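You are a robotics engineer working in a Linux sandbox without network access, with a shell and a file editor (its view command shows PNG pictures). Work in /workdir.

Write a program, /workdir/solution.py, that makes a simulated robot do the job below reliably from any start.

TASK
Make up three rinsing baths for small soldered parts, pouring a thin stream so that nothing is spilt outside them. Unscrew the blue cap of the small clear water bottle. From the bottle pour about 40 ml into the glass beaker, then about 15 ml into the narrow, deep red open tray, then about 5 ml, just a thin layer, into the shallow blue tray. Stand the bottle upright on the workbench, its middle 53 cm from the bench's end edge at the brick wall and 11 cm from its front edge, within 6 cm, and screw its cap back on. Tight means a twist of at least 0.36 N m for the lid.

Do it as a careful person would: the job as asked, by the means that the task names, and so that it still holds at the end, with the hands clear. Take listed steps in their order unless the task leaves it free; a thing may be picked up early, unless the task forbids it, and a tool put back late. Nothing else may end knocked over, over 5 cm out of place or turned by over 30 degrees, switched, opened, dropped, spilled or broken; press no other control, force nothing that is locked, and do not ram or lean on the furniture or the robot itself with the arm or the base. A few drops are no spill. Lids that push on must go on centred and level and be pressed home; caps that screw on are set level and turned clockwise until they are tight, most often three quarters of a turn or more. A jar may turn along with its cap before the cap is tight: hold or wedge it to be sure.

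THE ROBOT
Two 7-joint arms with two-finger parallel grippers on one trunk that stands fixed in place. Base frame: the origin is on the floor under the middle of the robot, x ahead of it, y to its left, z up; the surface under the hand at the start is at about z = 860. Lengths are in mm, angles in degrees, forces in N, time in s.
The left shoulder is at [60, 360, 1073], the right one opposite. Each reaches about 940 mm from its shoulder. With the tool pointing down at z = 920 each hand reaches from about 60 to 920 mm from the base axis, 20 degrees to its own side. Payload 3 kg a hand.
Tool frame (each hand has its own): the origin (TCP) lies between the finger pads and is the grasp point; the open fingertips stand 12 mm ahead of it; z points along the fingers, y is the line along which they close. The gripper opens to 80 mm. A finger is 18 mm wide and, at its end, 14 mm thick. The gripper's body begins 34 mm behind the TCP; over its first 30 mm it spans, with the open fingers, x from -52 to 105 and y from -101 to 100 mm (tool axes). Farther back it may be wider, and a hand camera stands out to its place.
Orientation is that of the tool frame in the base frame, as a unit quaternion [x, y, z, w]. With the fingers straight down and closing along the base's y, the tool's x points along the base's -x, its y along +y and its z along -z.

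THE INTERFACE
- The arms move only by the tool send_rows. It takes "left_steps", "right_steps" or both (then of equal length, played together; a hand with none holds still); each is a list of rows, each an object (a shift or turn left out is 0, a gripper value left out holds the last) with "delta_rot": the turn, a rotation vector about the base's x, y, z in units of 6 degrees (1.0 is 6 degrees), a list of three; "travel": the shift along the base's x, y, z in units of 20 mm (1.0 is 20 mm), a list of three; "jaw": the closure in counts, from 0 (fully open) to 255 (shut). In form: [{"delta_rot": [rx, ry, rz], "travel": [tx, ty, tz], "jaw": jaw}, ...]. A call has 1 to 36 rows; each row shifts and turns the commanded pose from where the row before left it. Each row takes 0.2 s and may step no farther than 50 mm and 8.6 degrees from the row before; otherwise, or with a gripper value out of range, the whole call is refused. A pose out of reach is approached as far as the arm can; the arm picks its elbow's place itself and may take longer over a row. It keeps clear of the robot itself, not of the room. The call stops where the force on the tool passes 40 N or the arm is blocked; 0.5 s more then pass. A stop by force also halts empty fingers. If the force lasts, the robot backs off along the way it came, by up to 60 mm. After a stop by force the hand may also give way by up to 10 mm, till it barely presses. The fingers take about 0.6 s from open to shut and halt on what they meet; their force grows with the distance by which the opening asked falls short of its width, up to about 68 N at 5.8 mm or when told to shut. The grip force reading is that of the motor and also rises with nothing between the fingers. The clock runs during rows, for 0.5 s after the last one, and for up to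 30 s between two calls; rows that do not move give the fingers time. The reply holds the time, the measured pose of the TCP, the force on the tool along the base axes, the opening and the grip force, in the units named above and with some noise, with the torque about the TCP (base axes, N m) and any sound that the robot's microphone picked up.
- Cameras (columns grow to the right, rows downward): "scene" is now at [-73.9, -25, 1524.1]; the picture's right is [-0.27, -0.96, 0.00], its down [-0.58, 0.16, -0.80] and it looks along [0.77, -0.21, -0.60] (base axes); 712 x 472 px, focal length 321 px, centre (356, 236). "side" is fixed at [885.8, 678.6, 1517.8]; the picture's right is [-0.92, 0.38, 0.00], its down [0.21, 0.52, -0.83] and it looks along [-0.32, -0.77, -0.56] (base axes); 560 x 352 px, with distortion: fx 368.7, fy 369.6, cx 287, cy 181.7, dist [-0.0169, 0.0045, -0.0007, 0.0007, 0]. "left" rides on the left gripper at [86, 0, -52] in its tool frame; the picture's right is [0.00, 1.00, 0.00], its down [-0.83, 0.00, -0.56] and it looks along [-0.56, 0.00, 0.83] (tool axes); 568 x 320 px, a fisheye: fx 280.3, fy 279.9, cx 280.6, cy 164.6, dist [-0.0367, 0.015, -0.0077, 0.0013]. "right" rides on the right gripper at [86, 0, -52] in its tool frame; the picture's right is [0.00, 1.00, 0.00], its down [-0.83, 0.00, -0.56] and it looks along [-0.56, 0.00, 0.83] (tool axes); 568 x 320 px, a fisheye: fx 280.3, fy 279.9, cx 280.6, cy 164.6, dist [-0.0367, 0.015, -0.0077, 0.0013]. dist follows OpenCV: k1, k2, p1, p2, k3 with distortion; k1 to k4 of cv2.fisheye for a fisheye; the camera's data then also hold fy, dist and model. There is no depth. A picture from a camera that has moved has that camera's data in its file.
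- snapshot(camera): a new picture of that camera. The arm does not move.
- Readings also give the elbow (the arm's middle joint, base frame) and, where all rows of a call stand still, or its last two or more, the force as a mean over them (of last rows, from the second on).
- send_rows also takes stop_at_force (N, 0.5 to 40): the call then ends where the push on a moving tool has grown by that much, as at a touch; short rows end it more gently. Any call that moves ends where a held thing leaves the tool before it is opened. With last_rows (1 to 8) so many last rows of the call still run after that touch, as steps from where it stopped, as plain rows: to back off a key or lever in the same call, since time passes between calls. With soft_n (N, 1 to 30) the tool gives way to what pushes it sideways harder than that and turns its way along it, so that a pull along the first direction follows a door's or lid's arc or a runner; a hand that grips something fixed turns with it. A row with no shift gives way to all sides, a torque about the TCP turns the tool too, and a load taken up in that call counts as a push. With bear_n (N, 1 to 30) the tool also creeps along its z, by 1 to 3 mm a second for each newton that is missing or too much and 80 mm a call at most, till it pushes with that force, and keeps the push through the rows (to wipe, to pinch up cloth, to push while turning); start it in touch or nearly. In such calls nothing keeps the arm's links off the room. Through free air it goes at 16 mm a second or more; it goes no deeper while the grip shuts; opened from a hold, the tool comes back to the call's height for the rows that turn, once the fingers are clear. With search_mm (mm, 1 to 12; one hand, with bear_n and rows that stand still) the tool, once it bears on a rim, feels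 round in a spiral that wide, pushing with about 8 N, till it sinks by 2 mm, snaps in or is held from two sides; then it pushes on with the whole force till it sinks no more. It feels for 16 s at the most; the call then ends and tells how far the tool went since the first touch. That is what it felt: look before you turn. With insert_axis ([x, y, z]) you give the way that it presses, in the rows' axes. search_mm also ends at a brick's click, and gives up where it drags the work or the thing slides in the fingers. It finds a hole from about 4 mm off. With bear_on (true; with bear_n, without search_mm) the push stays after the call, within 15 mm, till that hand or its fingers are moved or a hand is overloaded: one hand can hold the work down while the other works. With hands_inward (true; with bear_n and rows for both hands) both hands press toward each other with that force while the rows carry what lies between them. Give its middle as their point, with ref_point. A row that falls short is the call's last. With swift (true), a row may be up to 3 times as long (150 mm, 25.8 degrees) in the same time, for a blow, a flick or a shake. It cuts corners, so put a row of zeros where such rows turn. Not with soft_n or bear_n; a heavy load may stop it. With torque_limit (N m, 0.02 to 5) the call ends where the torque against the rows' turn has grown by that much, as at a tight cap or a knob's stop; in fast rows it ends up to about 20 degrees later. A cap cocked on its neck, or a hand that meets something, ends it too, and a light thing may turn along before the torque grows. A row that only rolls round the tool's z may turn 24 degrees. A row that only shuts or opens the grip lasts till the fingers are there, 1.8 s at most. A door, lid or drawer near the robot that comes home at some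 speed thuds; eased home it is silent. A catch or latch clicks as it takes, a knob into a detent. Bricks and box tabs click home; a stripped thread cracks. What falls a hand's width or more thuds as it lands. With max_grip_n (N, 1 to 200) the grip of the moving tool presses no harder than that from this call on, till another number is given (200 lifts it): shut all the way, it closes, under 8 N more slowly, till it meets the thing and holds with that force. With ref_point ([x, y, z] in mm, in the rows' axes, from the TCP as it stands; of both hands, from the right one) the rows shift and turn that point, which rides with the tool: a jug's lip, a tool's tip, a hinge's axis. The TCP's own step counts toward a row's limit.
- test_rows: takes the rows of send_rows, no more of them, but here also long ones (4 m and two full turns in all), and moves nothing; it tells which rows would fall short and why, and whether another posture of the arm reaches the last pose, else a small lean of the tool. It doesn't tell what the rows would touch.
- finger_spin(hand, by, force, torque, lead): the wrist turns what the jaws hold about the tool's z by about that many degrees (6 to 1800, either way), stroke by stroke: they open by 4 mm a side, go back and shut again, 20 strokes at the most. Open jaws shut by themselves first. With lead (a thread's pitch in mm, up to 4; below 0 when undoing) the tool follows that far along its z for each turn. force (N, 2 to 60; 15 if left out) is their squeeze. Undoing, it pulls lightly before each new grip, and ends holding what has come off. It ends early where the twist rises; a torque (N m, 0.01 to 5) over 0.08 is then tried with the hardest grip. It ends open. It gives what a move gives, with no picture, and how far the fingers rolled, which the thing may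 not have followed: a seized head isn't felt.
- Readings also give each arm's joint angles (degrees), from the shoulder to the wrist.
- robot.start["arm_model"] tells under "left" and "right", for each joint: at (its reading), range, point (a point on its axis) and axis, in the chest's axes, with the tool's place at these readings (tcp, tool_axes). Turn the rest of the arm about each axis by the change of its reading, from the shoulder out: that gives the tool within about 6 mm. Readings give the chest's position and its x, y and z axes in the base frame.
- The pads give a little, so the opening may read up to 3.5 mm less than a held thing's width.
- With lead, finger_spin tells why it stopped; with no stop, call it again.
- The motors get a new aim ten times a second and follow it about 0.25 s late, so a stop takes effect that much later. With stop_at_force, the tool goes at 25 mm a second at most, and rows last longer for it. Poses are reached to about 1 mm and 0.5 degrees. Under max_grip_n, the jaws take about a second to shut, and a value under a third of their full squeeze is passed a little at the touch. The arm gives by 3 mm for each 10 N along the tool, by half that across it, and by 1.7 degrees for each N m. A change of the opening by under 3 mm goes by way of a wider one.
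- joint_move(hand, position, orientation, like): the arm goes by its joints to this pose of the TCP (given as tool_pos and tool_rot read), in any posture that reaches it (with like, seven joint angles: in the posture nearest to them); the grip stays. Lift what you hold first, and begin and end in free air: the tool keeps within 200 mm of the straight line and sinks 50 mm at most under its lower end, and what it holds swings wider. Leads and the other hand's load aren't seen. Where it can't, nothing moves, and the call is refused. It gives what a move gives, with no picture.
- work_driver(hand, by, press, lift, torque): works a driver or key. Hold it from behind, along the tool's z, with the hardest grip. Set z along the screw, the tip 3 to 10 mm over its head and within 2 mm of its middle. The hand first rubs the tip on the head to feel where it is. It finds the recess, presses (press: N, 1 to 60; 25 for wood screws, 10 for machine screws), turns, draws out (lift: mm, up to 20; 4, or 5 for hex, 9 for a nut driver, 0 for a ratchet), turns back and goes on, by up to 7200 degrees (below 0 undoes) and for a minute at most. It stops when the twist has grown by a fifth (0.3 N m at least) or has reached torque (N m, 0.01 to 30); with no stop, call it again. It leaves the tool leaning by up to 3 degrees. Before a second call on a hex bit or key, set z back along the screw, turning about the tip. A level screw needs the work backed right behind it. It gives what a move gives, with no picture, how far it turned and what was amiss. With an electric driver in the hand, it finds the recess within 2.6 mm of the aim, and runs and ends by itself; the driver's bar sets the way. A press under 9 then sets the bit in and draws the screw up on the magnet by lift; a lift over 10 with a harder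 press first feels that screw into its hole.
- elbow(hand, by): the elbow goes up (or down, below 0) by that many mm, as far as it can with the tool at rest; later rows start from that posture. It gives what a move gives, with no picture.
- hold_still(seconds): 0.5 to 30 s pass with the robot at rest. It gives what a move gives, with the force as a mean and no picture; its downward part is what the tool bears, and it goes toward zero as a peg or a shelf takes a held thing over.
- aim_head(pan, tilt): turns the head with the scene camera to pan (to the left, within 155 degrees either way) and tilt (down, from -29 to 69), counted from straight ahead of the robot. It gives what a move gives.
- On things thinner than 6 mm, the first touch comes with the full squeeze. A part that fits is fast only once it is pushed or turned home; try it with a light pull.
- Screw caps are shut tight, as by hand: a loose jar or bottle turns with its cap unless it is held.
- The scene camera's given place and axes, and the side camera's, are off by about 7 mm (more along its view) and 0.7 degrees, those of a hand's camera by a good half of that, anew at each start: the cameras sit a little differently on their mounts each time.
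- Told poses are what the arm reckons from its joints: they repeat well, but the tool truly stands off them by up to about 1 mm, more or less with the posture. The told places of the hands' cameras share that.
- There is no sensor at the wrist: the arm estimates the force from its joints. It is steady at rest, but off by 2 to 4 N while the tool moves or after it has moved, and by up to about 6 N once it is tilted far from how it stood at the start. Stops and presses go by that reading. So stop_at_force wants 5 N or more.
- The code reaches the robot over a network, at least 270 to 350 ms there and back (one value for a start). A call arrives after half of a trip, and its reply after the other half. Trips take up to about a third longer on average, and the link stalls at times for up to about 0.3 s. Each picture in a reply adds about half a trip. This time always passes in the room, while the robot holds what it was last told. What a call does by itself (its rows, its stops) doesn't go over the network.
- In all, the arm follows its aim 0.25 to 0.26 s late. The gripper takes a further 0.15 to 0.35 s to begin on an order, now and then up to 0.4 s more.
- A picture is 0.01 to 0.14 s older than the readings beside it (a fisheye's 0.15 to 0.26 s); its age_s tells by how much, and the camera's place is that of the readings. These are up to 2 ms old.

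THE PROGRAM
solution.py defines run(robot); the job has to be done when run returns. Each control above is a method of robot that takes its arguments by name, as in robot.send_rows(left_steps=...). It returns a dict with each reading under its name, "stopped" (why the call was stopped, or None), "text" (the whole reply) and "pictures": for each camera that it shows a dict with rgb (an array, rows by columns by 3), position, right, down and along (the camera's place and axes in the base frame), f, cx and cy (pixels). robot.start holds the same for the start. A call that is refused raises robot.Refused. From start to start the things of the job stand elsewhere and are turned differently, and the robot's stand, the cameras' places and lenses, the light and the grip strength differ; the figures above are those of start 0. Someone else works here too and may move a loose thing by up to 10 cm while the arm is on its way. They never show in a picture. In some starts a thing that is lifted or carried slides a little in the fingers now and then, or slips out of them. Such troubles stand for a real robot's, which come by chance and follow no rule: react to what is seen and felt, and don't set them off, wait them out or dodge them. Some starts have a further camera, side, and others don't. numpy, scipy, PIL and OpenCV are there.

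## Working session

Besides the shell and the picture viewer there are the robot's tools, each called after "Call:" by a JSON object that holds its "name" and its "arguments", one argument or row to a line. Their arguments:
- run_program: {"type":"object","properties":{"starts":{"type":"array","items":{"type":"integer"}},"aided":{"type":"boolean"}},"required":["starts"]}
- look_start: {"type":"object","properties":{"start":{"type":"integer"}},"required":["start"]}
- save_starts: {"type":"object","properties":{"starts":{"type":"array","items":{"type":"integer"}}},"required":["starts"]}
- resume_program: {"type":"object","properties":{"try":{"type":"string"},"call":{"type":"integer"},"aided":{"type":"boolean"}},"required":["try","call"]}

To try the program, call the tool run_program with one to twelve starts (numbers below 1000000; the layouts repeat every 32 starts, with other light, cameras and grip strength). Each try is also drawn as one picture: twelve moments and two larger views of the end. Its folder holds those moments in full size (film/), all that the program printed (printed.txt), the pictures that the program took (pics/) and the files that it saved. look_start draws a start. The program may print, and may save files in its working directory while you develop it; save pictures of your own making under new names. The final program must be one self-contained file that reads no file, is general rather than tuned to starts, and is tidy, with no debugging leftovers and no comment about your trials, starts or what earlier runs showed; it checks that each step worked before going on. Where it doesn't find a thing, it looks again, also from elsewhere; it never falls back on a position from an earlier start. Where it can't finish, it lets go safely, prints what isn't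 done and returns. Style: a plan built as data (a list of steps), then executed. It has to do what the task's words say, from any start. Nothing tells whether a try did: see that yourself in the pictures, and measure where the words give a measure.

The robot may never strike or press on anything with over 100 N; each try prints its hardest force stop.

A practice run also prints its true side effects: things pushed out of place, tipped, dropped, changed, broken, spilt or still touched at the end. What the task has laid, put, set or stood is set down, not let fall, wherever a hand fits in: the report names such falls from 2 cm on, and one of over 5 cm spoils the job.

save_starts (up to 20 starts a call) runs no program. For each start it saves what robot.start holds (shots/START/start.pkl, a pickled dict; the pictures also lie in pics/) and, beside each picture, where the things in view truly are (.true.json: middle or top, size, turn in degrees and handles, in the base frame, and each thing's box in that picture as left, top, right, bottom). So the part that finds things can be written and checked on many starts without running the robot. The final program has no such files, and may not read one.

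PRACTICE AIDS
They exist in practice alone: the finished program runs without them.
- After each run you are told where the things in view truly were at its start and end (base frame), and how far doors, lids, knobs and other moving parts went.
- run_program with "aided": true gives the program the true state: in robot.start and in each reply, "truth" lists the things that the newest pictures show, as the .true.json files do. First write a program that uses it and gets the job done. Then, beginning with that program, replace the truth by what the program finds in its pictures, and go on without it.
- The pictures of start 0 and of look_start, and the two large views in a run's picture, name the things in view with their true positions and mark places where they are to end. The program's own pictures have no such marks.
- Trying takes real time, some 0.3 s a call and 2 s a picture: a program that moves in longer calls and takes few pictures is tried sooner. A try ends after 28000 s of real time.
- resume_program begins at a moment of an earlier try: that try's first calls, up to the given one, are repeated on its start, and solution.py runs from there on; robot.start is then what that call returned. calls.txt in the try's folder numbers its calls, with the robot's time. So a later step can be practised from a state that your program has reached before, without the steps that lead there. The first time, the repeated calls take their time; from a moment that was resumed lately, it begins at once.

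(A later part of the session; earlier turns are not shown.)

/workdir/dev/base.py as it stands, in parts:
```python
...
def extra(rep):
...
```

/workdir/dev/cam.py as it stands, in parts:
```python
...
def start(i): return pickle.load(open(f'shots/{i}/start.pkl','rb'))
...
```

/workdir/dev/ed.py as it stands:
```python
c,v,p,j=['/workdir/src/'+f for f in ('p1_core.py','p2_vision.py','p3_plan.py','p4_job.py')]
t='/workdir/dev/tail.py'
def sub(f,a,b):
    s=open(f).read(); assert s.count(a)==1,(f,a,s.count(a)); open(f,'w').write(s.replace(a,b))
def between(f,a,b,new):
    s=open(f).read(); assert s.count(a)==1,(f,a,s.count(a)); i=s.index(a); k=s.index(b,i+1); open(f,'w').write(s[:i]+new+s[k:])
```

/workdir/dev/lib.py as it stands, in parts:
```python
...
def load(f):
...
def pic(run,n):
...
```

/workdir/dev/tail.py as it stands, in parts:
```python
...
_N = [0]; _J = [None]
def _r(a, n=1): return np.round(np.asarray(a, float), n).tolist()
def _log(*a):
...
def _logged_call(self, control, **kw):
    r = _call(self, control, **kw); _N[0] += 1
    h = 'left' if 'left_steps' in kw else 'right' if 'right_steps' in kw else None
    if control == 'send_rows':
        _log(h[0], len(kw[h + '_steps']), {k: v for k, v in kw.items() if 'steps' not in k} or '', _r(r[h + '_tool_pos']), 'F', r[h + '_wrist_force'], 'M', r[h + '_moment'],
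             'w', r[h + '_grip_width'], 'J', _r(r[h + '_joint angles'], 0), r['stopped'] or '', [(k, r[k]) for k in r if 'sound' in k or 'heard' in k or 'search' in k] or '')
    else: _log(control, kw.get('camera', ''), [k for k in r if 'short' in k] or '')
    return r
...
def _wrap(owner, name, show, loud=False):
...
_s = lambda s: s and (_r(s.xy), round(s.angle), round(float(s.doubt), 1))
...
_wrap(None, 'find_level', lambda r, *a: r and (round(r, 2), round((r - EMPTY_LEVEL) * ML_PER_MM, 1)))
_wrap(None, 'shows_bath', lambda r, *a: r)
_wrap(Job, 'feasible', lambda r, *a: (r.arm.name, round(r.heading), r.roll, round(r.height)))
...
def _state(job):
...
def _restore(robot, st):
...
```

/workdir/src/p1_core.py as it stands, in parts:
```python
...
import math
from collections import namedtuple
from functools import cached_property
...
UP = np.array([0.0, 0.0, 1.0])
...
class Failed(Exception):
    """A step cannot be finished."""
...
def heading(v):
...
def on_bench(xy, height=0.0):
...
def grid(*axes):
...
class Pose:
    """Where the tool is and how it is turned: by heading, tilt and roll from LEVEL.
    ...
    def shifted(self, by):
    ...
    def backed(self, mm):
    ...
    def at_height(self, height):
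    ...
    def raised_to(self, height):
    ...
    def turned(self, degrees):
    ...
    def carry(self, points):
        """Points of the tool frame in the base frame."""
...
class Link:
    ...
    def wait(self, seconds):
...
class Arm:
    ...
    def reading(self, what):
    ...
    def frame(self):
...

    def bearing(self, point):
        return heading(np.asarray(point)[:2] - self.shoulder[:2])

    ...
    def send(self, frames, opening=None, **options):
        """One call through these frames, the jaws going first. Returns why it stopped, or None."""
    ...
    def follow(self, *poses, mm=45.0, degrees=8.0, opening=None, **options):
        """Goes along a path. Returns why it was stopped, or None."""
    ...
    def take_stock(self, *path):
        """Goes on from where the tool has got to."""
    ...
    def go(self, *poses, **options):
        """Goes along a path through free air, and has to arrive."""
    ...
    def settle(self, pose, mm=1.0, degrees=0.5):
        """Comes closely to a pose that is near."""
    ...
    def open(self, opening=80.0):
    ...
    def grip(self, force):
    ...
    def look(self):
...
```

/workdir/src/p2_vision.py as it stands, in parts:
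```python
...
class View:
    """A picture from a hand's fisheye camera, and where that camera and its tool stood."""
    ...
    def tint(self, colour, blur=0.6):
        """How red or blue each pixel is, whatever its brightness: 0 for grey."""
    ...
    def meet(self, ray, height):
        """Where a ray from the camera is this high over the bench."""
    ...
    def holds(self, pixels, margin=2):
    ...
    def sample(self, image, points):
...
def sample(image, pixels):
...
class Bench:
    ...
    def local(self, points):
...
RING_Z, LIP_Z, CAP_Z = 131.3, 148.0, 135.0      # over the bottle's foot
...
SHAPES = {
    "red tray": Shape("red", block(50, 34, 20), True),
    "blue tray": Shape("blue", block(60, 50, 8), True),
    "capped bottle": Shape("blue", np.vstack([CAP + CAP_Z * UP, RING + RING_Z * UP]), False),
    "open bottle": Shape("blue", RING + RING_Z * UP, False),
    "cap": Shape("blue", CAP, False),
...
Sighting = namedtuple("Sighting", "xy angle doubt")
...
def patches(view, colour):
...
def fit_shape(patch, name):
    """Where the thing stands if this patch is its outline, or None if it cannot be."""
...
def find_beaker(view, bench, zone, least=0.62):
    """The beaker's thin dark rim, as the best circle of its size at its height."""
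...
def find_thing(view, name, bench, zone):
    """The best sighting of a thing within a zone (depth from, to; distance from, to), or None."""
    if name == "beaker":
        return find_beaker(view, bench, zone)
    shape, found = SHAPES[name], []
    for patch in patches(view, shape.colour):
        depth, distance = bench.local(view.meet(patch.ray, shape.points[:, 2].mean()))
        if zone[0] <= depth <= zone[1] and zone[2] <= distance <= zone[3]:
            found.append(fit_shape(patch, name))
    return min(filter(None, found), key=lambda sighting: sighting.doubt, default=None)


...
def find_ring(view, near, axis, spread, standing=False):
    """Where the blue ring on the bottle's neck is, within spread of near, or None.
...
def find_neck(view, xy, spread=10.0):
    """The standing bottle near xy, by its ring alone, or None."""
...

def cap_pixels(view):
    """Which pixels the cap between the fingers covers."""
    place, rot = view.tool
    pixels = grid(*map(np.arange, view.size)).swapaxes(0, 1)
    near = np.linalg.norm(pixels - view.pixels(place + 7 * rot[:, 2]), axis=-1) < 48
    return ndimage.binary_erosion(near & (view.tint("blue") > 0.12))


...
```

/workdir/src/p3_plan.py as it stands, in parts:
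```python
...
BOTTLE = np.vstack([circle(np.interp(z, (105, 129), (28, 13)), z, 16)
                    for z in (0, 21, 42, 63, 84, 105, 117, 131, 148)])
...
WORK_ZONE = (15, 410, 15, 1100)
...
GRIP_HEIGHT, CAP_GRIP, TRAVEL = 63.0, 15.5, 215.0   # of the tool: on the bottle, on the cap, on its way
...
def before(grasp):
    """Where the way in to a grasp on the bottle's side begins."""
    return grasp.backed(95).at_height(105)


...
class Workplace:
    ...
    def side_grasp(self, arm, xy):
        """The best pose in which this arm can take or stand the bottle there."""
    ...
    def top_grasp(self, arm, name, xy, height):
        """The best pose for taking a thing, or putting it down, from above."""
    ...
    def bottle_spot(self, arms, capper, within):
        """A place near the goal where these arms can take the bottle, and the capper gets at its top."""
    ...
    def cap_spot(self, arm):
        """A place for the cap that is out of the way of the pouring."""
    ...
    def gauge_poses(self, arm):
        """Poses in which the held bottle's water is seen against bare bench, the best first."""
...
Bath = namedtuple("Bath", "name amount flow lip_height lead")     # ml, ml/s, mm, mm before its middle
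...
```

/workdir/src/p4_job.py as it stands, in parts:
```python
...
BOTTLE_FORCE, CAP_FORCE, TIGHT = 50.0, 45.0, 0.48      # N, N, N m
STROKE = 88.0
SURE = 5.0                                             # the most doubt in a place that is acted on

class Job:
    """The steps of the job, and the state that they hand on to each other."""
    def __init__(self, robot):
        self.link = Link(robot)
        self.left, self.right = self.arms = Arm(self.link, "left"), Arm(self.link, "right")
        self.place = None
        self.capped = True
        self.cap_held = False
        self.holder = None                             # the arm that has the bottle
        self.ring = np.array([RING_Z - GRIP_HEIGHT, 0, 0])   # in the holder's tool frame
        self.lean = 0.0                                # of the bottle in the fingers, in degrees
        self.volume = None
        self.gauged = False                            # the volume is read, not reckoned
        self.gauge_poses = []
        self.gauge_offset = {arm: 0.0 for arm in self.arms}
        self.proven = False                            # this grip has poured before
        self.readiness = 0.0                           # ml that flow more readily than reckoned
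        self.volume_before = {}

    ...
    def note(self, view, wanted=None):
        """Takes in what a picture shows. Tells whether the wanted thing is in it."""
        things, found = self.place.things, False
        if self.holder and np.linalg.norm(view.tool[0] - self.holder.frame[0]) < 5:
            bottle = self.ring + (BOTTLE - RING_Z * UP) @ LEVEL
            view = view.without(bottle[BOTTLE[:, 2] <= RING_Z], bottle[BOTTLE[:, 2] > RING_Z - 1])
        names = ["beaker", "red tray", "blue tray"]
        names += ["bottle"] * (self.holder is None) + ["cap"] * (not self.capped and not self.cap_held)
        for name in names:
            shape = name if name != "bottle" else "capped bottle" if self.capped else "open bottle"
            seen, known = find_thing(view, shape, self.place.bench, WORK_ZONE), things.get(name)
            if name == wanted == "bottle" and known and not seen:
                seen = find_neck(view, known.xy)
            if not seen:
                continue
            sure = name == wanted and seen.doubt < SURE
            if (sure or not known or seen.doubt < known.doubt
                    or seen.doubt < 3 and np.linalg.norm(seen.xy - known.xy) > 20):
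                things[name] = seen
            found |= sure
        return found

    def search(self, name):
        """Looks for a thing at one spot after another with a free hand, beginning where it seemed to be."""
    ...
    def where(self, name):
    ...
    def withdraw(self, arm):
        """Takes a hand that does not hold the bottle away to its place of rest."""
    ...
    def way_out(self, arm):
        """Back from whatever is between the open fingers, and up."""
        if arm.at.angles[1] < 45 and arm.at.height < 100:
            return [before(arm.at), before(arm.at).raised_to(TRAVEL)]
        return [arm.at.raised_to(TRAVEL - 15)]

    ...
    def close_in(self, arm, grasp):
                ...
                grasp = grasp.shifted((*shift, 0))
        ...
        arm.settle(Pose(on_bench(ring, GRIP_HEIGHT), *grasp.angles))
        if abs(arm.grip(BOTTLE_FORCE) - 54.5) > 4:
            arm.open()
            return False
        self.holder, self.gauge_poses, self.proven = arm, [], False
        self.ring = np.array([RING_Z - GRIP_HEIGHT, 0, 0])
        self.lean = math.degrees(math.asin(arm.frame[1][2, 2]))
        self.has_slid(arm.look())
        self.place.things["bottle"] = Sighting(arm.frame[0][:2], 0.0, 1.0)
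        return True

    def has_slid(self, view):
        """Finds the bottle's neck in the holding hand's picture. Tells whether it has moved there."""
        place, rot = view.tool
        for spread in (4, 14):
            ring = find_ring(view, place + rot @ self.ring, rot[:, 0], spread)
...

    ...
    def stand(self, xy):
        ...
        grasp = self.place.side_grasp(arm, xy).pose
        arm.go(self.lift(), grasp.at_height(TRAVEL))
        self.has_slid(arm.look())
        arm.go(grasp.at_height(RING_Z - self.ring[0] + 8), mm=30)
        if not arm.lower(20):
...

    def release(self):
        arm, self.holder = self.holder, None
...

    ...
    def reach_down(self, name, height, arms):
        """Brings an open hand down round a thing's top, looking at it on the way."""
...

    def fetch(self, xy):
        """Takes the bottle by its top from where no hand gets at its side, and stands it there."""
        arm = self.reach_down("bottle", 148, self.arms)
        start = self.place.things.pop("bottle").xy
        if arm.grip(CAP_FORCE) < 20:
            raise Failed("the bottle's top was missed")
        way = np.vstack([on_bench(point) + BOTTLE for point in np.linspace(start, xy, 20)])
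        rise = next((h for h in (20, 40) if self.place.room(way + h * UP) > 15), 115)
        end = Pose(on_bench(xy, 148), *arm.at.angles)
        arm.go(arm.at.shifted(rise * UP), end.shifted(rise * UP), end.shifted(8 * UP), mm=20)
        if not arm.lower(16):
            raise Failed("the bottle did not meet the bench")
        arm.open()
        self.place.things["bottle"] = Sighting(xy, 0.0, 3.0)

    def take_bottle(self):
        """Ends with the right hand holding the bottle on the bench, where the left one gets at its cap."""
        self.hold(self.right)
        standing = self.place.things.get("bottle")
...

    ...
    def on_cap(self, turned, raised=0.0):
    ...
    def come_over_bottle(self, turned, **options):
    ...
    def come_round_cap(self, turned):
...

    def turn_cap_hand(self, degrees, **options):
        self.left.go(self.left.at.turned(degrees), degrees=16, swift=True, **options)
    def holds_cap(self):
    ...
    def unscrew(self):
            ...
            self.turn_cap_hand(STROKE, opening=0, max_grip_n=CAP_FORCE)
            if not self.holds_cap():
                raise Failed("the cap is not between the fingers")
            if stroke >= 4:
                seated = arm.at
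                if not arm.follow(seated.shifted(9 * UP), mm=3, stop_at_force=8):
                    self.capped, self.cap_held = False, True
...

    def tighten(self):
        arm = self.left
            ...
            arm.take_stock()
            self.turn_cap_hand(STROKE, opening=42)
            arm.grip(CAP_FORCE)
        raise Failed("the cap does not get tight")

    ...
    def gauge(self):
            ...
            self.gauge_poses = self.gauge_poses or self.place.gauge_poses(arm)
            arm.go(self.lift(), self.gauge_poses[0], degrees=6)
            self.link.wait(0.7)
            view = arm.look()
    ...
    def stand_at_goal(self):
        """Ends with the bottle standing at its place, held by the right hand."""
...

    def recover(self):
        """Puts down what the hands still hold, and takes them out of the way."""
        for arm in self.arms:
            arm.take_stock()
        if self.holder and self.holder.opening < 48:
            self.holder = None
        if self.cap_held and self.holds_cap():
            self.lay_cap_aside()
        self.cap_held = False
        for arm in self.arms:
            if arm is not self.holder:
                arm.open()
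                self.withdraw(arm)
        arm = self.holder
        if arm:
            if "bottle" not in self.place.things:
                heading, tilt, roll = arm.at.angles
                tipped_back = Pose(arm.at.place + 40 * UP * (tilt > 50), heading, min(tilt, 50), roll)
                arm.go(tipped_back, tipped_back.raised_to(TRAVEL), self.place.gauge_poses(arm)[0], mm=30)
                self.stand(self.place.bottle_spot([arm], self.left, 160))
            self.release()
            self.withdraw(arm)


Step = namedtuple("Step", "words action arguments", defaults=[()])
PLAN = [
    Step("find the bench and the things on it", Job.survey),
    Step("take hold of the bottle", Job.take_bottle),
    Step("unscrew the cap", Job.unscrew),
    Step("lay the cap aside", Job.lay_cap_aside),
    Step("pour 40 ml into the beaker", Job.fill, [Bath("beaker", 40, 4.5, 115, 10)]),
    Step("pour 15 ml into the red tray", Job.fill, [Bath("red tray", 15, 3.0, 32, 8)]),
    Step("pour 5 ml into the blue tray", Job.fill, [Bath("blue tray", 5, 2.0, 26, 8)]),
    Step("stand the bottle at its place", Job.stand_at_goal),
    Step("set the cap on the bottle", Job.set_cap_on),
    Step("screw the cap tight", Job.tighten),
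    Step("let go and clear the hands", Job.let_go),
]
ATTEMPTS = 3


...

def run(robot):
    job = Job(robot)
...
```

View /workdir/v/a.png

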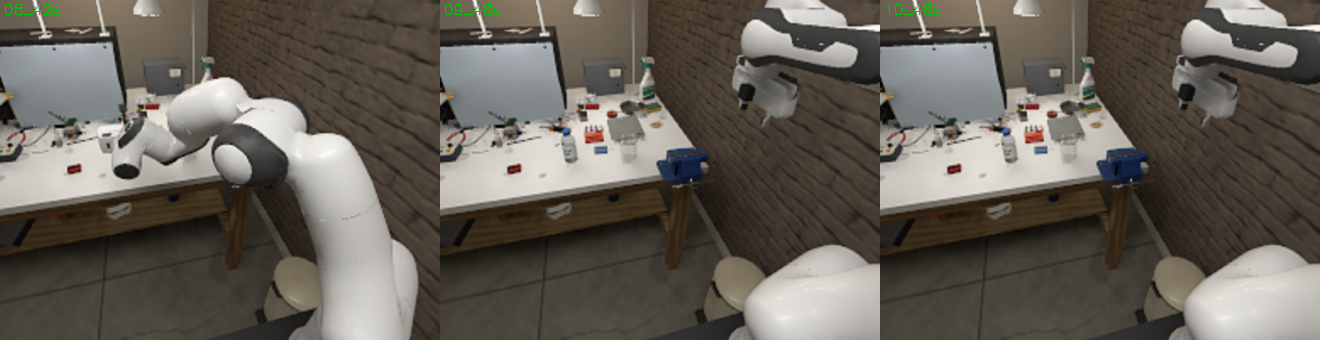

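```bash
cd /workdir && python3 - <<'E'
exec(open('dev/ed.py').read())
sub(t,"'w', r[h + '_grip_width'], 'J'","'w', r[h + '_grip_width'], r[h + '_grasp_force'], 'J'")
E
cat > dev/x1.py <<'E'
def _EXTRA(job):
    arm = job.right; job.holder = arm
    arm.aim = arm.frame; arm.at = Pose(arm.frame[0], heading(arm.frame[1][:, 2]), 0)
    print([k for k in job.link.now if k != 'pictures'])
    print(arm.opening, arm.reading('grasp_force'))
    for dz in (4, 4, 6, 8, 10, 15, 20, 30):
        st = arm.follow(arm.at.shifted(dz * UP), mm=5)
        v = arm.look(); job.has_slid(v)
        print(round(arm.height, 1), arm.opening, arm.reading('grasp_force'), arm.reading('wrist_force'), _r(job.ring), st, job.link.now.get('text')[-60:] if st else '')
        if st: break
E
python3 build.py dev 1 runs/019_start12/state1.pkl dev/x1.py
```

```text
runs/019_start12/state1.pkl resume at call 9
```

Call:
{"name": "resume_program", "arguments": {
  "try": "019_start12",
  "call": 19
}}

```text
start 12: the program ran to its end; ended at 57 s after 16 calls; force stops 0; side effects: water bottle is still touched; picture: runs/020_start12/film.png
truly, at the start (base frame, mm): water bottle middle [819.0, 68.0, 934.0], turned -127.0 degrees; lab beaker middle [779.0, -183.0, 907.0], turned 21.0 degrees; small red tray middle [793.0, 290.0, 870.0], turned 8.0 degrees; blue load tray middle [855.0, -68.0, 864.0], turned -94.0 degrees; workbench right end top [830.0, -170.0, 860.0], turned -90.0 degrees; vice jaw middle [594.0, -370.0, 930.0], slid to 0.0 (shut 0.0, open 80.0); vice screw bar middle [520.0, -370.0, 906.0], turned to 0.0 degrees (shut 0.0, open 200.0); lid middle [819.0, 68.0, 1003.0], turned -127.0 degrees
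truly, at the end (base frame, mm): water bottle middle [819.0, 68.0, 1017.0], turned -130.0 degrees; lab beaker middle [779.0, -183.0, 907.0], turned 21.0 degrees; small red tray middle [793.0, 290.0, 870.0], turned 8.0 degrees; blue load tray middle [855.0, -68.0, 864.0], turned -94.0 degrees; workbench right end top [830.0, -170.0, 860.0], turned -90.0 degrees; lid middle [819.0, 69.0, 1087.0], turned -130.0 degrees; brass wire coil middle [930.0, 94.0, 862.0], turned 130.0 degrees; copper wire coil middle [953.0, 132.0, 862.0], turned 90.0 degrees; cell tester middle [965.0, -45.0, 871.0], turned -90.0 degrees; test button middle [985.0, -72.0, 884.0], slid to -0.0 (shut 0.0, open 3.0); AA cell middle [1046.0, -12.0, 867.0], turned -6.0 degrees; big flat screwdriver middle [1080.0, 152.0, 875.0], turned 63.0 degrees; AA cell middle [1050.0, -38.0, 867.0], turned -1.0 degrees; AA cell middle [1046.0, -64.0, 867.0], turned 4.0 degrees; AA cell middle [1050.0, -90.0, 867.0], turned 9.0 degrees; steel rule middle [1023.0, 283.0, 860.0], turned -77.0 degrees
truly, parts that move: vice jaw slides from 0 (shut) to 80 (open) mm: 0 at the start, 0 to 0 on the way, 0 at the end; vice screw bar turns from 0 (shut) to 200 (open) degrees: 0 at the start, 0 to 0 on the way, 0 at the end; crane boom turns from 0 (shut) to 360 (open) degrees: -0 at the start, -0 to -0 on the way, -0 at the end; parts scale tare button slides from 0 (shut) to 2 (open) mm: -0 at the start, -0 to -0 on the way, -0 at the end; test button slides from 0 (shut) to 3 (open) mm: -0 at the start, -0 to -0 on the way, -0 at the end
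['stopped', 'text', 'time_s', 'left_tool_pos', 'left_tool_rot', 'left_wrist_force', 'left_moment', 'left_grip_width', 'left_grasp_force', 'left_joint angles', 'left_elbow', 'right_tool_pos', 'right_tool_rot', 'right_wrist_force', 'right_moment', 'right_grip_width', 'right_grasp_force', 'right_joint angles', 'right_elbow', 'chest position', 'chest axes', 'head pan, tilt', 'taken', 'arm_model']
54.8 44.7
66.9 54.8 45.0 [-5.9 -2.3 -1.7] [67.7, 0.4, -0.3] None 
71.8 54.8 44.4 [-6.4 -2.  -2.1] [67.6, 0.4, -0.2] None 
77.5 54.5 46.2 [-6.3 -3.2 -0.2] [53.6, -0.0, -0.3] None 
85.9 54.5 45.3 [-5.3 -3.4 -1.9] [53.6, -0.0, -0.3] None 
95.4 54.5 45.7 [-4.9 -1.9 -0.7] [53.6, -0.0, -0.2] None 
110.1 54.5 45.8 [-5.9 -2.7 -1.6] [53.7, -0.0, -0.3] None 
130.2 54.5 45.8 [-6.  -1.1 -1.6] [53.8, -0.0, -0.5] None 
161.5 54.5 45.8 [-5.5 -4.1 -1.7] [53.7, 0.0, -0.3] None
```

```bash
cd /workdir
python3 - <<'E'
exec(open('dev/ed.py').read())
sub(v,'''def cap_pixels(view):''','''def wears_cap(view, ring):
    """Whether the cap is on the bottle that this camera's hand holds (ring: tool frame)."""
    place, rot = view.tool
    spots = ring + grid(np.arange(6, 11), np.arange(-8, 9, 2), [-13.0]).reshape(-1, 3)
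    return np.median(view.sample(view.tint("blue"), place + spots @ rot.T)) > 0.12


def cap_pixels(view):''')
sub(v,'''    if name == "beaker":
        return find_beaker(view, bench, zone)
    shape, found = SHAPES[name], []
    for patch in patches(view, shape.colour):
        depth, distance = bench.local(view.meet(patch.ray, shape.points[:, 2].mean()))
        if zone[0] <= depth <= zone[1] and zone[2] <= distance <= zone[3]:
            found.append(fit_shape(patch, name))
''','''    if name == "beaker":
        return find_beaker(view, bench, zone)
    found = []
    for form in ("capped bottle", "open bottle") if name == "bottle" else (name,):
        for patch in patches(view, SHAPES[form].colour):
            depth, distance = bench.local(view.meet(patch.ray, SHAPES[form].points[:, 2].mean()))
            if zone[0] <= depth <= zone[1] and zone[2] <= distance <= zone[3]:
                found.append(fit_shape(patch, form))
''')
sub(j,'''            shape = name if name != "bottle" else "capped bottle" if self.capped else "open bottle"
            seen, known = find_thing(view, shape, self.place.bench, WORK_ZONE), things.get(name)
''','''            seen, known = find_thing(view, name, self.place.bench, WORK_ZONE), things.get(name)
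''')
sub(j,'''        if arm.at.angles[1] < 45 and arm.at.height < 100:
''','''        if arm.at.angles[1] < 45 and arm.at.height < TRAVEL - 15 and "bottle" in self.place.things \\
                and np.linalg.norm(arm.at.place[:2] - self.place.things["bottle"].xy) < 40:
''')
sub(p,"    return grasp.backed(95).at_height(105)","    return grasp.backed(95).raised_to(105)")
sub(j,'''        if abs(arm.grip(BOTTLE_FORCE) - 54.5) > 4:
            arm.open()
            return False
''','''        arm.grip(BOTTLE_FORCE)
        if not arm.holds(BOTTLE_WIDTH):
            arm.open()
            return False
''')
sub(j,'''        self.has_slid(arm.look())
        self.place.things["bottle"] = Sighting(arm.frame[0][:2], 0.0, 1.0)
        return True
''','''        self.place.things["bottle"] = Sighting(arm.frame[0][:2], 0.0, 1.0)
        view = arm.look()
        if self.find_held(view):
            self.gripped = self.ring
        self.capped = wears_cap(view, self.ring)
        return True
''')
sub(j,"        self.ring = np.array([RING_Z - GRIP_HEIGHT, 0, 0])\n        self.lean = math","        self.ring = self.gripped = np.array([RING_Z - GRIP_HEIGHT, 0, 0])\n        self.lean = math")
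sub(j,"   # in the holder's tool frame\n","   # in the holder's tool frame\n        self.gripped = self.ring                       # where the ring was when the grip was new\n")
between(j,"    def has_slid(self, view):","    def release(self):",'''    def find_held(self, view):
        """Finds the bottle's ring in the holding hand's picture. Tells whether it did."""
        place, rot = view.tool
        for lower, spread in ((0, 4), (0, 14), (24, 14)):
            ring = find_ring(view, place + rot @ (self.ring - (lower, 0, 0)), rot[:, 0], spread)
            if ring is not None:
                self.ring = (ring - place) @ rot
                return True
        return False

    def has_slid(self, view):
        return not self.find_held(view) or (np.abs(self.ring - self.gripped) > (2.5, 2.5, 1.0)).any()

    def lift(self):
        """Raises the bottle straight up from the bench, and checks that it has come along."""
        arm = self.holder
        if "bottle" in self.place.things:
            if arm.follow(arm.at.raised_to(TRAVEL)) or not arm.holds(BOTTLE_WIDTH):
                raise Failed("the bottle did not come up with the hand")
            del self.place.things["bottle"]

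    def stand(self, xy):
        """Stands the held bottle there, and keeps hold of it."""
        arm = self.holder
        grasp = self.place.side_grasp(arm, xy).pose
        self.lift()
        arm.go(arm.at.raised_to(TRAVEL), grasp.at_height(TRAVEL))
        room = 10 if self.find_held(arm.look()) else 70
        arm.go(grasp.at_height(RING_Z - self.ring[0] + room), mm=30)
        self.place.things["bottle"] = Sighting(arm.at.carry(self.ring)[:2], 0.0, 1.0)
        if not arm.lower(room + 10):
            raise Failed("the bottle did not meet the bench")

''')
sub(j,'''            arm.go(self.lift(), self.gauge_poses[0], degrees=6)
''','''            self.lift()
            arm.go(self.gauge_poses[0], degrees=6)
''')
sub(c,'''    def bearing(self, point):''','''    def holds(self, width):
        return abs(self.opening - width) < 3

    def bearing(self, point):''')
sub(j,"STROKE = 88.0\n","BOTTLE_WIDTH, CAP_WIDTH = 54.5, 28.7                   # as the opening reads\nSTROKE = 88.0\n")
between(j,"    def fetch(self, xy):","    def take_bottle(self):",'''    def fetch(self, xy):
        """Takes the bottle by its top from where no hand gets at its side, and stands it there."""
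        arm = self.reach_down("bottle", 148, self.arms)
        if arm.grip(CAP_FORCE) < 20:
            raise Failed("the bottle's top was missed")
        way = np.vstack([on_bench(point) + BOTTLE for point in np.linspace(self.where("bottle"), xy, 20)])
        rise = next((h for h in (25, 45) if self.place.room(way + (h - 10) * UP, "bottle") > 10), 120)
        arm.go(arm.at.shifted(rise * UP), mm=20)
        if arm.opening < 20:
            raise Failed("the bottle did not come up with the hand")
        end = Pose(on_bench(xy, 148), *arm.at.angles)
        arm.go(end.shifted(rise * UP), end.shifted(16 * UP), mm=20)
        self.place.things["bottle"] = Sighting(xy, 0.0, 3.0)
        if not arm.lower(24):
            raise Failed("the bottle did not meet the bench")
        arm.open()

''')
between(j,"    def turn_cap_hand(self","    def tighten(self):",'''    def turn_cap_hand(self, degrees, opening=None):
        self.left.go(self.left.at.turned(degrees), degrees=16, swift=True, opening=opening)

    def grip_cap(self):
        self.left.grip(CAP_FORCE)
        self.check_cap()

    def check_cap(self):
        if not self.left.holds(CAP_WIDTH):
            raise Failed("the cap is not between the fingers")

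    def unscrew(self):
        if not self.capped:
            return
        arm = self.left
        self.come_round_cap(-STROKE / 2)
        for stroke in range(1, 13):
            self.grip_cap()
            self.turn_cap_hand(STROKE)
            seated = arm.at
            if stroke >= 4 and not arm.follow(seated.shifted(9 * UP), mm=3, stop_at_force=8):
                self.capped, self.cap_held = False, True
                arm.go(arm.at.shifted(36 * UP), mm=15)
                self.check_cap()
                return
            if arm.at is not seated:
                arm.go(seated, mm=3)
            self.turn_cap_hand(-STROKE, opening=42)
        raise Failed("the cap does not come off")

    def lay_cap_aside(self):
        arm = self.left
        if self.cap_held:
            xy = self.place.cap_spot(arm)
            pose = self.place.top_grasp(arm, "cap", xy, CAP_GRIP).pose
            arm.go(arm.at.raised_to(TRAVEL - 15), pose.at_height(TRAVEL - 15), pose.shifted(14 * UP))
            self.cap_held = False
            self.place.things["cap"] = Sighting(xy, 0.0, 3.0)
            if not arm.lower(22):
                raise Failed("the cap did not meet the bench")
            arm.go(arm.at.shifted(70 * UP), opening=50)
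            if not self.note(arm.look(), "cap"):
                self.search("cap")
        self.where("cap")
        self.withdraw(arm)

    def pick_up_cap(self):
        """Returns which pixels of the left hand's picture the cap covers."""
        arm = self.reach_down("cap", CAP_GRIP, [self.left])
        self.grip_cap()
        covered = cap_pixels(arm.look())
        self.cap_held = True
        arm.go(arm.at.raised_to(TRAVEL - 15))
        self.check_cap()
        del self.place.things["cap"]
        return covered

    def set_cap_on(self):
        if self.capped:
            return
        arm = self.left
        covered = self.pick_up_cap()
        self.come_over_bottle(STROKE / 2)
        view = arm.look()
        self.check_cap()
        if (view.tint("blue")[covered] < 0.06).mean() > 0.03:
            raise Failed("the cap has slid in the fingers")
        pose = self.on_cap(STROKE / 2, 18)
        neck = find_neck(view, pose.place[:2], 4)
        if neck:
            pose = Pose(on_bench(neck.xy, pose.height), *pose.angles)
        arm.go(pose, mm=10)
        arm.settle(pose, mm=0.6)
        if not arm.lower(22):
            raise Failed("the cap did not meet the bottle")
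        if arm.height > self.on_cap(0, 7).height:
            arm.send([arm.aim] * 3, bear_n=10, search_mm=5)
            arm.take_stock()
        if arm.height > self.on_cap(0, 7).height:
            raise Failed("the cap does not go over the neck")
        self.capped, self.cap_held = True, False

''')
sub(j,'''        if not self.holds_cap():
            self.stand_at_goal()
            self.come_round_cap(STROKE / 2)
            arm.grip(CAP_FORCE)
''','''        if not arm.holds(CAP_WIDTH):
            self.come_round_cap(STROKE / 2)
            self.grip_cap()
''')
sub(j,'''            self.turn_cap_hand(STROKE, opening=42)
            arm.grip(CAP_FORCE)
''','''            self.turn_cap_hand(STROKE, opening=42)
            self.grip_cap()
''')
s=open(j).read(); i=s.index("    def recover(self):")
s=s[:i]+'''    def recover(self):
        """Puts down what the hands still hold, and takes them out of the way."""
        self.link.wait(1.5)
        for arm in self.arms:
            arm.take_stock()
        if self.holder and not self.holder.holds(BOTTLE_WIDTH):
            self.holder = None
        self.cap_held = self.cap_held and self.left.holds(CAP_WIDTH)
        if self.cap_held:
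            self.lay_cap_aside()
        for arm in self.arms:
            if arm is not self.holder:
                if arm.opening > 10 and arm.reading("grasp_force") > 10:
                    arm.lower(arm.height - (58 if arm.at.angles[1] < 45 else 13))
                arm.open()
                self.withdraw(arm)
        arm = self.holder
        if arm:
            if arm.at.angles[1] > 5:
                heading, tilt, roll = arm.at.angles
                tipped_back = Pose(arm.at.place + 40 * UP * (tilt > 50), heading, min(tilt, 50), roll)
                arm.go(tipped_back, tipped_back.raised_to(TRAVEL), self.place.gauge_poses(arm)[0], mm=30)
            if "bottle" not in self.place.things or arm.height > RING_Z - self.ring[0] + 3:
                self.stand(self.place.bottle_spot([arm], self.left, 160))
            self.release()
            self.withdraw(arm)


Step = namedtuple("Step", "words action arguments back", defaults=[(), 0])   # back: steps to repeat after a failure
PLAN = [
    Step("find the bench and the things on it", Job.survey),
    Step("take hold of the bottle", Job.take_bottle),
    Step("unscrew the cap", Job.unscrew, back=1),
    Step("lay the cap aside", Job.lay_cap_aside, back=2),
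    Step("pour 40 ml into the beaker", Job.fill, [Bath("beaker", 40, 4.5, 115, 10)]),
    Step("pour 15 ml into the red tray", Job.fill, [Bath("red tray", 15, 3.0, 32, 8)]),
    Step("pour 5 ml into the blue tray", Job.fill, [Bath("blue tray", 5, 2.0, 26, 8)]),
    Step("stand the bottle at its place", Job.stand_at_goal),
    Step("set the cap on the bottle", Job.set_cap_on, back=1),
    Step("screw the cap tight", Job.tighten, back=2),
    Step("let go and clear the hands", Job.let_go, back=3),
]
ATTEMPTS = 5


def attempt(words, action, *arguments):
    try:
        action(*arguments)
    except Failed as failure:
        print(f"Could not {words}: {failure}.")
        return False
    return True


def run(robot):
    job = Job(robot)
    index, failures = 0, Counter()
    while index < len(PLAN):
        step = PLAN[index]
        if attempt(step.words, step.action, job, *step.arguments):
            index += 1
            continue
        failures[index] += 1
        free = any(attempt("let go", job.recover) for _ in range(3))
        if not free or failures[index] == ATTEMPTS:
            print("Not done: " + "; ".join(rest.words for rest in PLAN[index:]) + ".")
            return
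        index -= step.back
    print("Done.")
'''
open(j,'w').write(s)
sub(c,"from collections import namedtuple","from collections import Counter, namedtuple")
s=open(t).read(); i=s.index("def run(robot):")
s=s[:i]+'''_run = run; _Job = Job
def run(robot):
    global ATTEMPTS, PLAN, Job
    ATTEMPTS = _ATTEMPTS
    sts = [pickle.loads(base64.b64decode(s)) for s in _STATE]
    off = lambda st: sum(np.linalg.norm(np.array(robot.start[h + '_tool_pos']) - a[0][0]) for h, a in zip(('left', 'right'), st['arms']))
    st0 = min(sts, key=off) if sts else None
    job = _restore(robot, st0) if st0 else Job(robot)
    _J[0] = job; t0 = _time.time(); marks = []
    if _EXTRA: return _EXTRA(job)
    def logged(index, step):
        def action(job, *a):
            st = _state(job); st['model'] = st['model'] or st0['model']
            pickle.dump(st, open('state%d.pkl' % index, 'wb'))
            _log('STEP', index, step.words); marks.append('%d:%d/%ds' % (index, _N[0], job.link.now['time_s']))
            step.action(job, *a)
            if index == 0: _log('bench', _r(job.place.bench.corner), round(job.place.bench.angle, 1), {k: _s(v) for k, v in job.place.things.items()})
        return step._replace(action=action)
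    PLAN = [logged(i, PLAN[i]) for i in _STEPS]; Job = lambda robot: job
    try: _run(robot)
    finally: print(' '.join(marks), 'end %d/%ds real %ds' % (_N[0], job.link.now['time_s'], _time.time() - t0))
'''
s=s.replace("_wrap(None, 'shows_bath', lambda r, *a: r)","_wrap(None, 'shows_bath', lambda r, *a: r); _wrap(None, 'wears_cap', lambda r, *a: r)")
open(t,'w').write(s)
E
grep -n "holds_cap\|has_slid\|self.lift" src/p4_job.py
cat > dev/t8.py <<'E'
exec(open('/workdir/dev/lib.py').read())
for run,n,cam in (('015_start20',22,'right'),('015_start20',48,'right'),('015_start20',113,'left'),('015_start7',22,'right'),('017_start7',118,'right'),('019_start12',24,'right')):
    st=pickle.load(open(sorted(glob.glob('runs/%s/state*.pkl'%run))[-1],'rb')); v=View(pic(run,(n,cam)),st['arms'][cam=='right'][3])
    place, rot = v.tool; spots = np.array([68.3,0,0]) + grid(np.arange(6, 11), np.arange(-8, 9, 2), [-13.0]).reshape(-1, 3)
    print(run,n,np.median(v.sample(v.tint("blue"), place + spots @ rot.T)))
E
python3 dev/t8.py; python3 build.py dev 0-3,7-10 a=3
```

```text
201:    def has_slid(self, view):
216:        self.lift()
401:            self.lift()
405:            if self.has_slid(view):
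466:        slid = self.has_slid(view)
015_start20 22 0.34699842
015_start20 48 0.0025472788
015_start20 113 0.0007124677
015_start7 22 0.35861257
017_start7 118 -0.0002893665
019_start12 24 0.34437266
```

Call:
{"name": "run_program", "arguments": {
  "starts": [12,23]
}}

```text
start 12: the program ran to its end; ended at 244 s after 101 calls; force stops 0; side effects: none; picture: runs/021_start12/film.png
truly, at the start (base frame, mm): water bottle middle [819.0, 68.0, 934.0], turned -127.0 degrees; lab beaker middle [779.0, -183.0, 907.0], turned 21.0 degrees; small red tray middle [793.0, 290.0, 870.0], turned 8.0 degrees; blue load tray middle [855.0, -68.0, 864.0], turned -94.0 degrees; workbench right end top [830.0, -170.0, 860.0], turned -90.0 degrees; vice jaw middle [594.0, -370.0, 930.0], slid to 0.0 (shut 0.0, open 80.0); vice screw bar middle [520.0, -370.0, 906.0], turned to 0.0 degrees (shut 0.0, open 200.0); lid middle [819.0, 68.0, 1003.0], turned -127.0 degrees
truly, at the end (base frame, mm): water bottle middle [707.0, 17.0, 934.0], turned -131.0 degrees; lab beaker middle [779.0, -183.0, 907.0], turned 21.0 degrees; small red tray middle [793.0, 290.0, 870.0], turned 8.0 degrees; blue load tray middle [855.0, -68.0, 864.0], turned -94.0 degrees; workbench right end top [830.0, -170.0, 860.0], turned -90.0 degrees; vice screw bar middle [520.0, -370.0, 906.0], turned to 0.0 degrees (shut 0.0, open 200.0); vice jaw middle [594.0, -370.0, 930.0], slid to 0.0 (shut 0.0, open 80.0)
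truly, parts that move: vice jaw slides from 0 (shut) to 80 (open) mm: 0 at the start, 0 to 0 on the way, 0 at the end; vice screw bar turns from 0 (shut) to 200 (open) degrees: 0 at the start, 0 to 0 on the way, 0 at the end; crane boom turns from 0 (shut) to 360 (open) degrees: -0 at the start, -0 to -0 on the way, -0 at the end; parts scale tare button slides from 0 (shut) to 2 (open) mm: -0 at the start, -0 to -0 on the way, -0 at the end; test button slides from 0 (shut) to 3 (open) mm: -0 at the start, -0 to -0 on the way, -0 at the end; hook down button slides from 0 (shut) to 3 (open) mm: -0 at the start, -0 to -0 on the way, -0 at the end; hook up button slides from 0 (shut) to 3 (open) mm: -0 at the start, -0 to -0 on the way, -0 at the end; speed dial turns from -60 (shut) to 60 (open) degrees: -0 at the start, -0 to -0 on the way, -0 at the end
Could not set the cap on the bottle: the cap has slid in the fingers.
Done.
0:0/0s 1:9/15s 2:23/45s 3:38/84s 7:43/98s 8:43/98s 7:63/146s 8:72/162s 9:85/190s 10:95/228s end 101/244s real 728s

start 23: the program ran to its end; ended at 226 s after 92 calls; force stops 0; side effects: none; picture: runs/021_start23/film.png
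truly, at the start (base frame, mm): water bottle middle [869.0, 7.0, 934.0], turned 81.0 degrees; lab beaker middle [946.0, -309.0, 907.0], turned 20.0 degrees; small red tray middle [905.0, 402.0, 870.0], turned -67.0 degrees; blue load tray middle [848.0, 163.0, 864.0], turned 119.0 degrees; workbench right end top [830.0, -120.0, 860.0], turned -90.0 degrees; vice jaw middle [595.0, -320.0, 930.0], slid to 0.0 (shut 0.0, open 80.0); vice screw bar middle [520.0, -320.0, 906.0], turned to 0.0 degrees (shut 0.0, open 200.0); lid middle [869.0, 7.0, 1003.0], turned 81.0 degrees
truly, at the end (base frame, mm): water bottle middle [752.0, 84.0, 934.0], turned 84.0 degrees; lab beaker middle [946.0, -309.0, 907.0], turned 20.0 degrees; small red tray middle [905.0, 402.0, 870.0], turned -67.0 degrees; blue load tray middle [848.0, 163.0, 864.0], turned 119.0 degrees; workbench right end top [830.0, -120.0, 860.0], turned -90.0 degrees; vice screw bar middle [520.0, -320.0, 906.0], turned to 0.0 degrees (shut 0.0, open 200.0); vice jaw middle [595.0, -320.0, 930.0], slid to 0.0 (shut 0.0, open 80.0)
truly, parts that move: vice jaw slides from 0 (shut) to 80 (open) mm: 0 at the start, 0 to 0 on the way, 0 at the end; vice screw bar turns from 0 (shut) to 200 (open) degrees: 0 at the start, 0 to 0 on the way, 0 at the end; crane boom turns from 0 (shut) to 360 (open) degrees: -0 at the start, -0 to -0 on the way, -0 at the end; parts scale tare button slides from 0 (shut) to 2 (open) mm: -0 at the start, -0 to -0 on the way, -0 at the end; test button slides from 0 (shut) to 3 (open) mm: -0 at the start, -0 to -0 on the way, -0 at the end; hook down button slides from 0 (shut) to 3 (open) mm: -0 at the start, -0 to -0 on the way, -0 at the end; crane hook turns from -100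 (shut) to 100 (open) degrees: -0 at the start, -0 to -0 on the way, -0 at the end
Could not set the cap on the bottle: the cap is not between the fingers.
Done.
0:0/0s 1:9/16s 2:23/46s 3:38/84s 7:43/98s 8:43/98s 7:55/130s 8:64/147s 9:79/181s 10:86/210s end 92/226s real 694s
```

```bash
cd /workdir; sed -n '/STEP 8/,$p' runs/021_start12/log.txt | grep -v -E "tray|beaker" | sed -E 's/ J \[[^]]*\]//' | cut -c1-250
```

```text
  43   98.8 STEP 8 set the cap on the bottle
  44  103.5 l 18  [713.4, 451.4, 926.7] F [1.3, -1.6, 0.4] M [0.28, 0.46, -0.06] w 59.4 0.2  
  45  103.5 snapshot left 
  45  103.5   find_thing ('cap', ([712.4, 450.8], -1, 0.9))
  46  106.7 l 6  [712.0, 450.6, 874.6] F [0.7, -1.3, -0.3] M [0.34, 0.32, 0.04] w 59.4 0.2  
  47  107.7 l 1  [713.0, 450.5, 876.5] F [1.1, -0.7, -0.7] M [0.23, 0.32, -0.03] w 59.4 0.1  
  48  108.8 l 1  [711.9, 450.2, 875.3] F [-0.2, -0.5, -0.4] M [0.18, 0.26, -0.11] w 59.4 0.0  
  49  111.7 l 1 {'max_grip_n': 45.0} [711.8, 450.3, 875.2] F [-0.9, -0.7, -0.2] M [0.22, 0.2, -0.06] w 28.4 38.7  
  50  111.7 snapshot left 
  51  114.5 l 7  [711.9, 450.6, 1059.0] F [2.4, -3.4, 0.4] M [0.63, 0.45, -0.24] w 28.4 38.4  
  52  118.7 l 13  [708.2, 30.1, 1056.8] F [0.7, -2.9, 0.2] M [0.65, 0.27, -0.08] w 28.4 37.4  
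  53  118.7 snapshot left 
  54  121.6 hold_still  
  55  125.9 l 16  [711.3, 450.0, 889.2] F [1.6, -1.2, 1.0] M [0.37, 0.47, -0.24] w 28.4 37.3  
  56  128.3 l 10 {'stop_at_force': 6.0} [711.8, 450.1, 879.5] F [1.9, -1.7, 1.6] M [0.48, 0.58, -0.18] w 28.4 37.3 stopped in row 8 (left hand): the force on the tool changed by as much as was asked; the commanded pose now lies on the row's line, as 
  57  131.3 l 5  [711.2, 449.9, 948.1] F [0.9, -2.1, -0.4] M [0.48, 0.3, -0.12] w 50.2 0.0  
  58  131.3 snapshot left 
  58  131.3   find_thing ('cap', ([712.1, 452.8], -1, 0.9))
  59  136.3 l 16  [429.7, 460.0, 1229.8] F [2.0, -0.7, 1.3] M [0.47, 0.52, -0.04] w 50.2 0.0  
  60  137.8 l 1  [429.9, 460.9, 1229.7] F [2.3, -1.2, 0.2] M [0.55, 0.6, -0.01] w 79.9 0.0  
  61  139.2 r 1  [710.3, 29.8, 923.7] F [-6.1, -1.7, 1.1] M [0.45, 0.41, 0.46] w 79.9 0.1  
  62  142.0 r 10  [615.0, 30.2, 1075.4] F [-4.0, -2.1, -0.6] M [0.22, 0.21, 0.39] w 79.9 0.0  
  63  146.5 r 18  [429.2, -460.4, 1230.2] F [0.1, 0.4, 0.4] M [-0.01, 0.09, 0.15] w 79.9 0.0  
  63  146.5 STEP 7 stand the bottle at its place
  64  151.7 r 18  [614.1, 28.6, 1074.9] F [-6.1, -0.1, 0.1] M [0.22, 0.14, 0.35] w 79.9 0.1  
  65  151.7 snapshot right 
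  65  151.7   find_thing ('bottle', ([710.8, 30.5], 0, 1.2))
  65  151.7   find_thing ('cap', ([714.2, 453.3], 10, 4.0))
  66  154.5 r 5  [615.8, 29.5, 965.3] F [-5.1, -2.2, 0.9] M [0.21, 0.09, 0.85] w 79.9 0.1  
  67  154.5 snapshot right 
  67  154.5   find_thing ('bottle', ([710.2, 30.1], -3, 1.8))
  67  154.5   find_thing ('cap', None)
  68  158.3 r 7  [698.5, 30.1, 922.9] F [-5.6, -1.4, 0.0] M [0.12, 0.08, 0.47] w 79.9 0.1  
  69  158.3 snapshot right 
  69  158.3   find_ring ([708.7, 29.9, 991.6], [68.67, 0.15, 9.11])
  70  160.6 r 4  [708.6, 29.8, 923.1] F [-5.0, -2.4, 1.0] M [0.31, 0.24, 0.55] w 79.9 0.0  
  71  162.7 r 1 {'max_grip_n': 50.0} [708.6, 29.6, 923.0] F [-4.9, -2.4, 0.7] M [0.44, 0.33, 0.75] w 54.8 45.4  
  72  162.7 snapshot right 
  72  162.7   find_ring ([709.6, 29.5, 991.8], [68.21, 0.46, -0.31])
  72  162.7   wears_cap False
  72  162.7 STEP 8 set the cap on the bottle
  73  168.2 l 18  [712.2, 453.8, 925.7] F [0.8, 0.0, 1.1] M [0.39, 0.28, -0.17] w 60.1 0.0  
  74  168.2 snapshot left 
  74  168.2   find_thing ('cap', ([711.8, 452.7], -1, 0.9))
  75  171.4 l 6  [711.8, 454.0, 875.2] F [0.4, -2.0, 0.1] M [0.34, 0.28, -0.07] w 60.1 0.0  
  76  172.4 l 1  [712.1, 451.4, 875.4] F [1.5, -0.9, 0.8] M [0.24, 0.39, -0.07] w 60.1 0.0  
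  77  173.5 l 1  [711.3, 453.9, 875.6] F [1.4, 0.8, 1.7] M [0.08, 0.32, -0.15] w 60.1 0.1  
  78  174.6 l 1  [712.1, 452.3, 875.7] F [3.0, 0.0, -0.7] M [0.14, 0.48, -0.2] w 60.1 0.0  
  79  178.5 l 1 {'max_grip_n': 45.0} [712.1, 452.4, 875.9] F [1.9, -0.9, -1.3] M [0.28, 0.37, -0.16] w 28.4 37.3  
  80  178.5 snapshot left 
  81  181.3 l 7  [711.7, 452.3, 1060.1] F [0.7, -0.6, 0.2] M [0.21, 0.27, -0.22] w 28.4 37.8  
  82  185.0 l 13  [708.3, 29.0, 1056.3] F [1.1, -1.3, 1.7] M [0.41, 0.33, 0.02] w 28.4 38.5  
  83  185.0 snapshot left 
  83  185.0   find_ring ([708.0, 29.4, 991.3], [1.22, -0.67, 63.24])
  83  185.0   find_neck ([708.0, 29.4], 0, 0.7)
  84  187.4 l 5  [708.5, 29.5, 1028.7] F [0.8, -2.3, 0.4] M [0.55, 0.36, -0.11] w 28.4 37.6  
  85  190.0 l 10 {'stop_at_force': 6.0} [708.1, 28.8, 1014.4] F [2.1, -2.9, -0.7] M [0.32, 0.45, -0.06] w 28.4 37.6 stopped in row 9 (left hand): the force on the tool changed by as much as was asked; the commanded pose now lies on the row's line, as
  85  190.0 STEP 9 screw the cap tight
  86  195.9 l 25 {'torque_limit': 0.48, 'bear_n': 5} [708.2, 29.1, 1013.3] F [0.5, -0.4, 5.8] M [0.21, 0.71, -0.17] w 28.4 37.5  
  87  199.5 l 9 {'swift': True} [708.1, 29.5, 1010.2] F [2.5, -0.5, 1.0] M [0.35, 0.39, -0.09] w 41.6 0.1  
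  88  202.5 l 1 {'max_grip_n': 45.0} [708.2, 29.4, 1010.3] F [2.2, -1.4, 0.7] M [0.42, 0.36, -0.04] w 29.0 34.9  
  89  208.3 l 25 {'torque_limit': 0.48, 'bear_n': 5} [708.2, 29.2, 1009.4] F [1.9, -1.7, 5.3] M [0.37, 0.61, -0.18] w 29.0 35.0  
  90  211.6 l 9 {'swift': True} [708.4, 29.1, 1006.6] F [0.1, -2.0, 1.6] M [0.13, 0.3, -0.23] w 41.9 0.1  
  91  213.7 l 1 {'max_grip_n': 45.0} [708.5, 29.5, 1006.4] F [0.4, -1.4, 1.2] M [0.04, 0.38, -0.29] w 28.7 43.7  
  92  220.3 l 25 {'torque_limit': 0.48, 'bear_n': 5} [708.5, 28.8, 1005.6] F [0.5, -0.7, 6.0] M [0.42, 0.39, 0.38] w 28.7 42.5  
  93  223.8 l 9 {'swift': True} [707.9, 28.6, 1002.9] F [0.8, 0.5, -0.3] M [-0.05, 0.14, -0.14] w 41.6 0.0  
  94  225.5 l 1 {'max_grip_n': 45.0} [708.0, 28.7, 1003.0] F [0.8, 0.0, 0.2] M [0.07, 0.17, -0.14] w 28.7 44.6  
  95  228.0 l 24 {'torque_limit': 0.48, 'bear_n': 5} [708.4, 29.3, 1003.2] F [0.7, -2.3, 0.6] M [0.41, 0.12, -0.57] w 28.4 36.7 stopped in row 7 (left hand): the torque grew by the amount asked; the commanded pose is now the measured one 
  95  228.0 STEP 10 let go and clear the hands
  96  229.5 l 1  [708.4, 26.4, 1003.3] F [5.2, -8.9, -1.7] M [0.44, 0.07, -0.36] w 49.8 0.0  
  97  234.1 l 18  [429.6, 459.3, 1229.1] F [2.1, -1.1, -0.4] M [0.36, 0.26, 0.0] w 50.2 0.1  
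  98  235.7 r 1  [708.5, 29.8, 923.0] F [-5.6, -1.3, 1.2] M [0.37, 0.3, 0.44] w 79.9 0.1  
  99  238.6 r 10  [613.9, 29.4, 1075.0] F [-5.0, 0.0, -0.3] M [0.32, 0.24, 0.17] w 79.9 0.0  
 100  238.6 snapshot right 
 100  238.6   find_thing ('bottle', ([709.7, 17.4], -4, 1.4))
 101  244.1 r 19  [430.8, -459.7, 1229.9] F [0.0, 0.1, 1.5] M [0.04, 0.1, 0.24] w 79.9 0.0  
```

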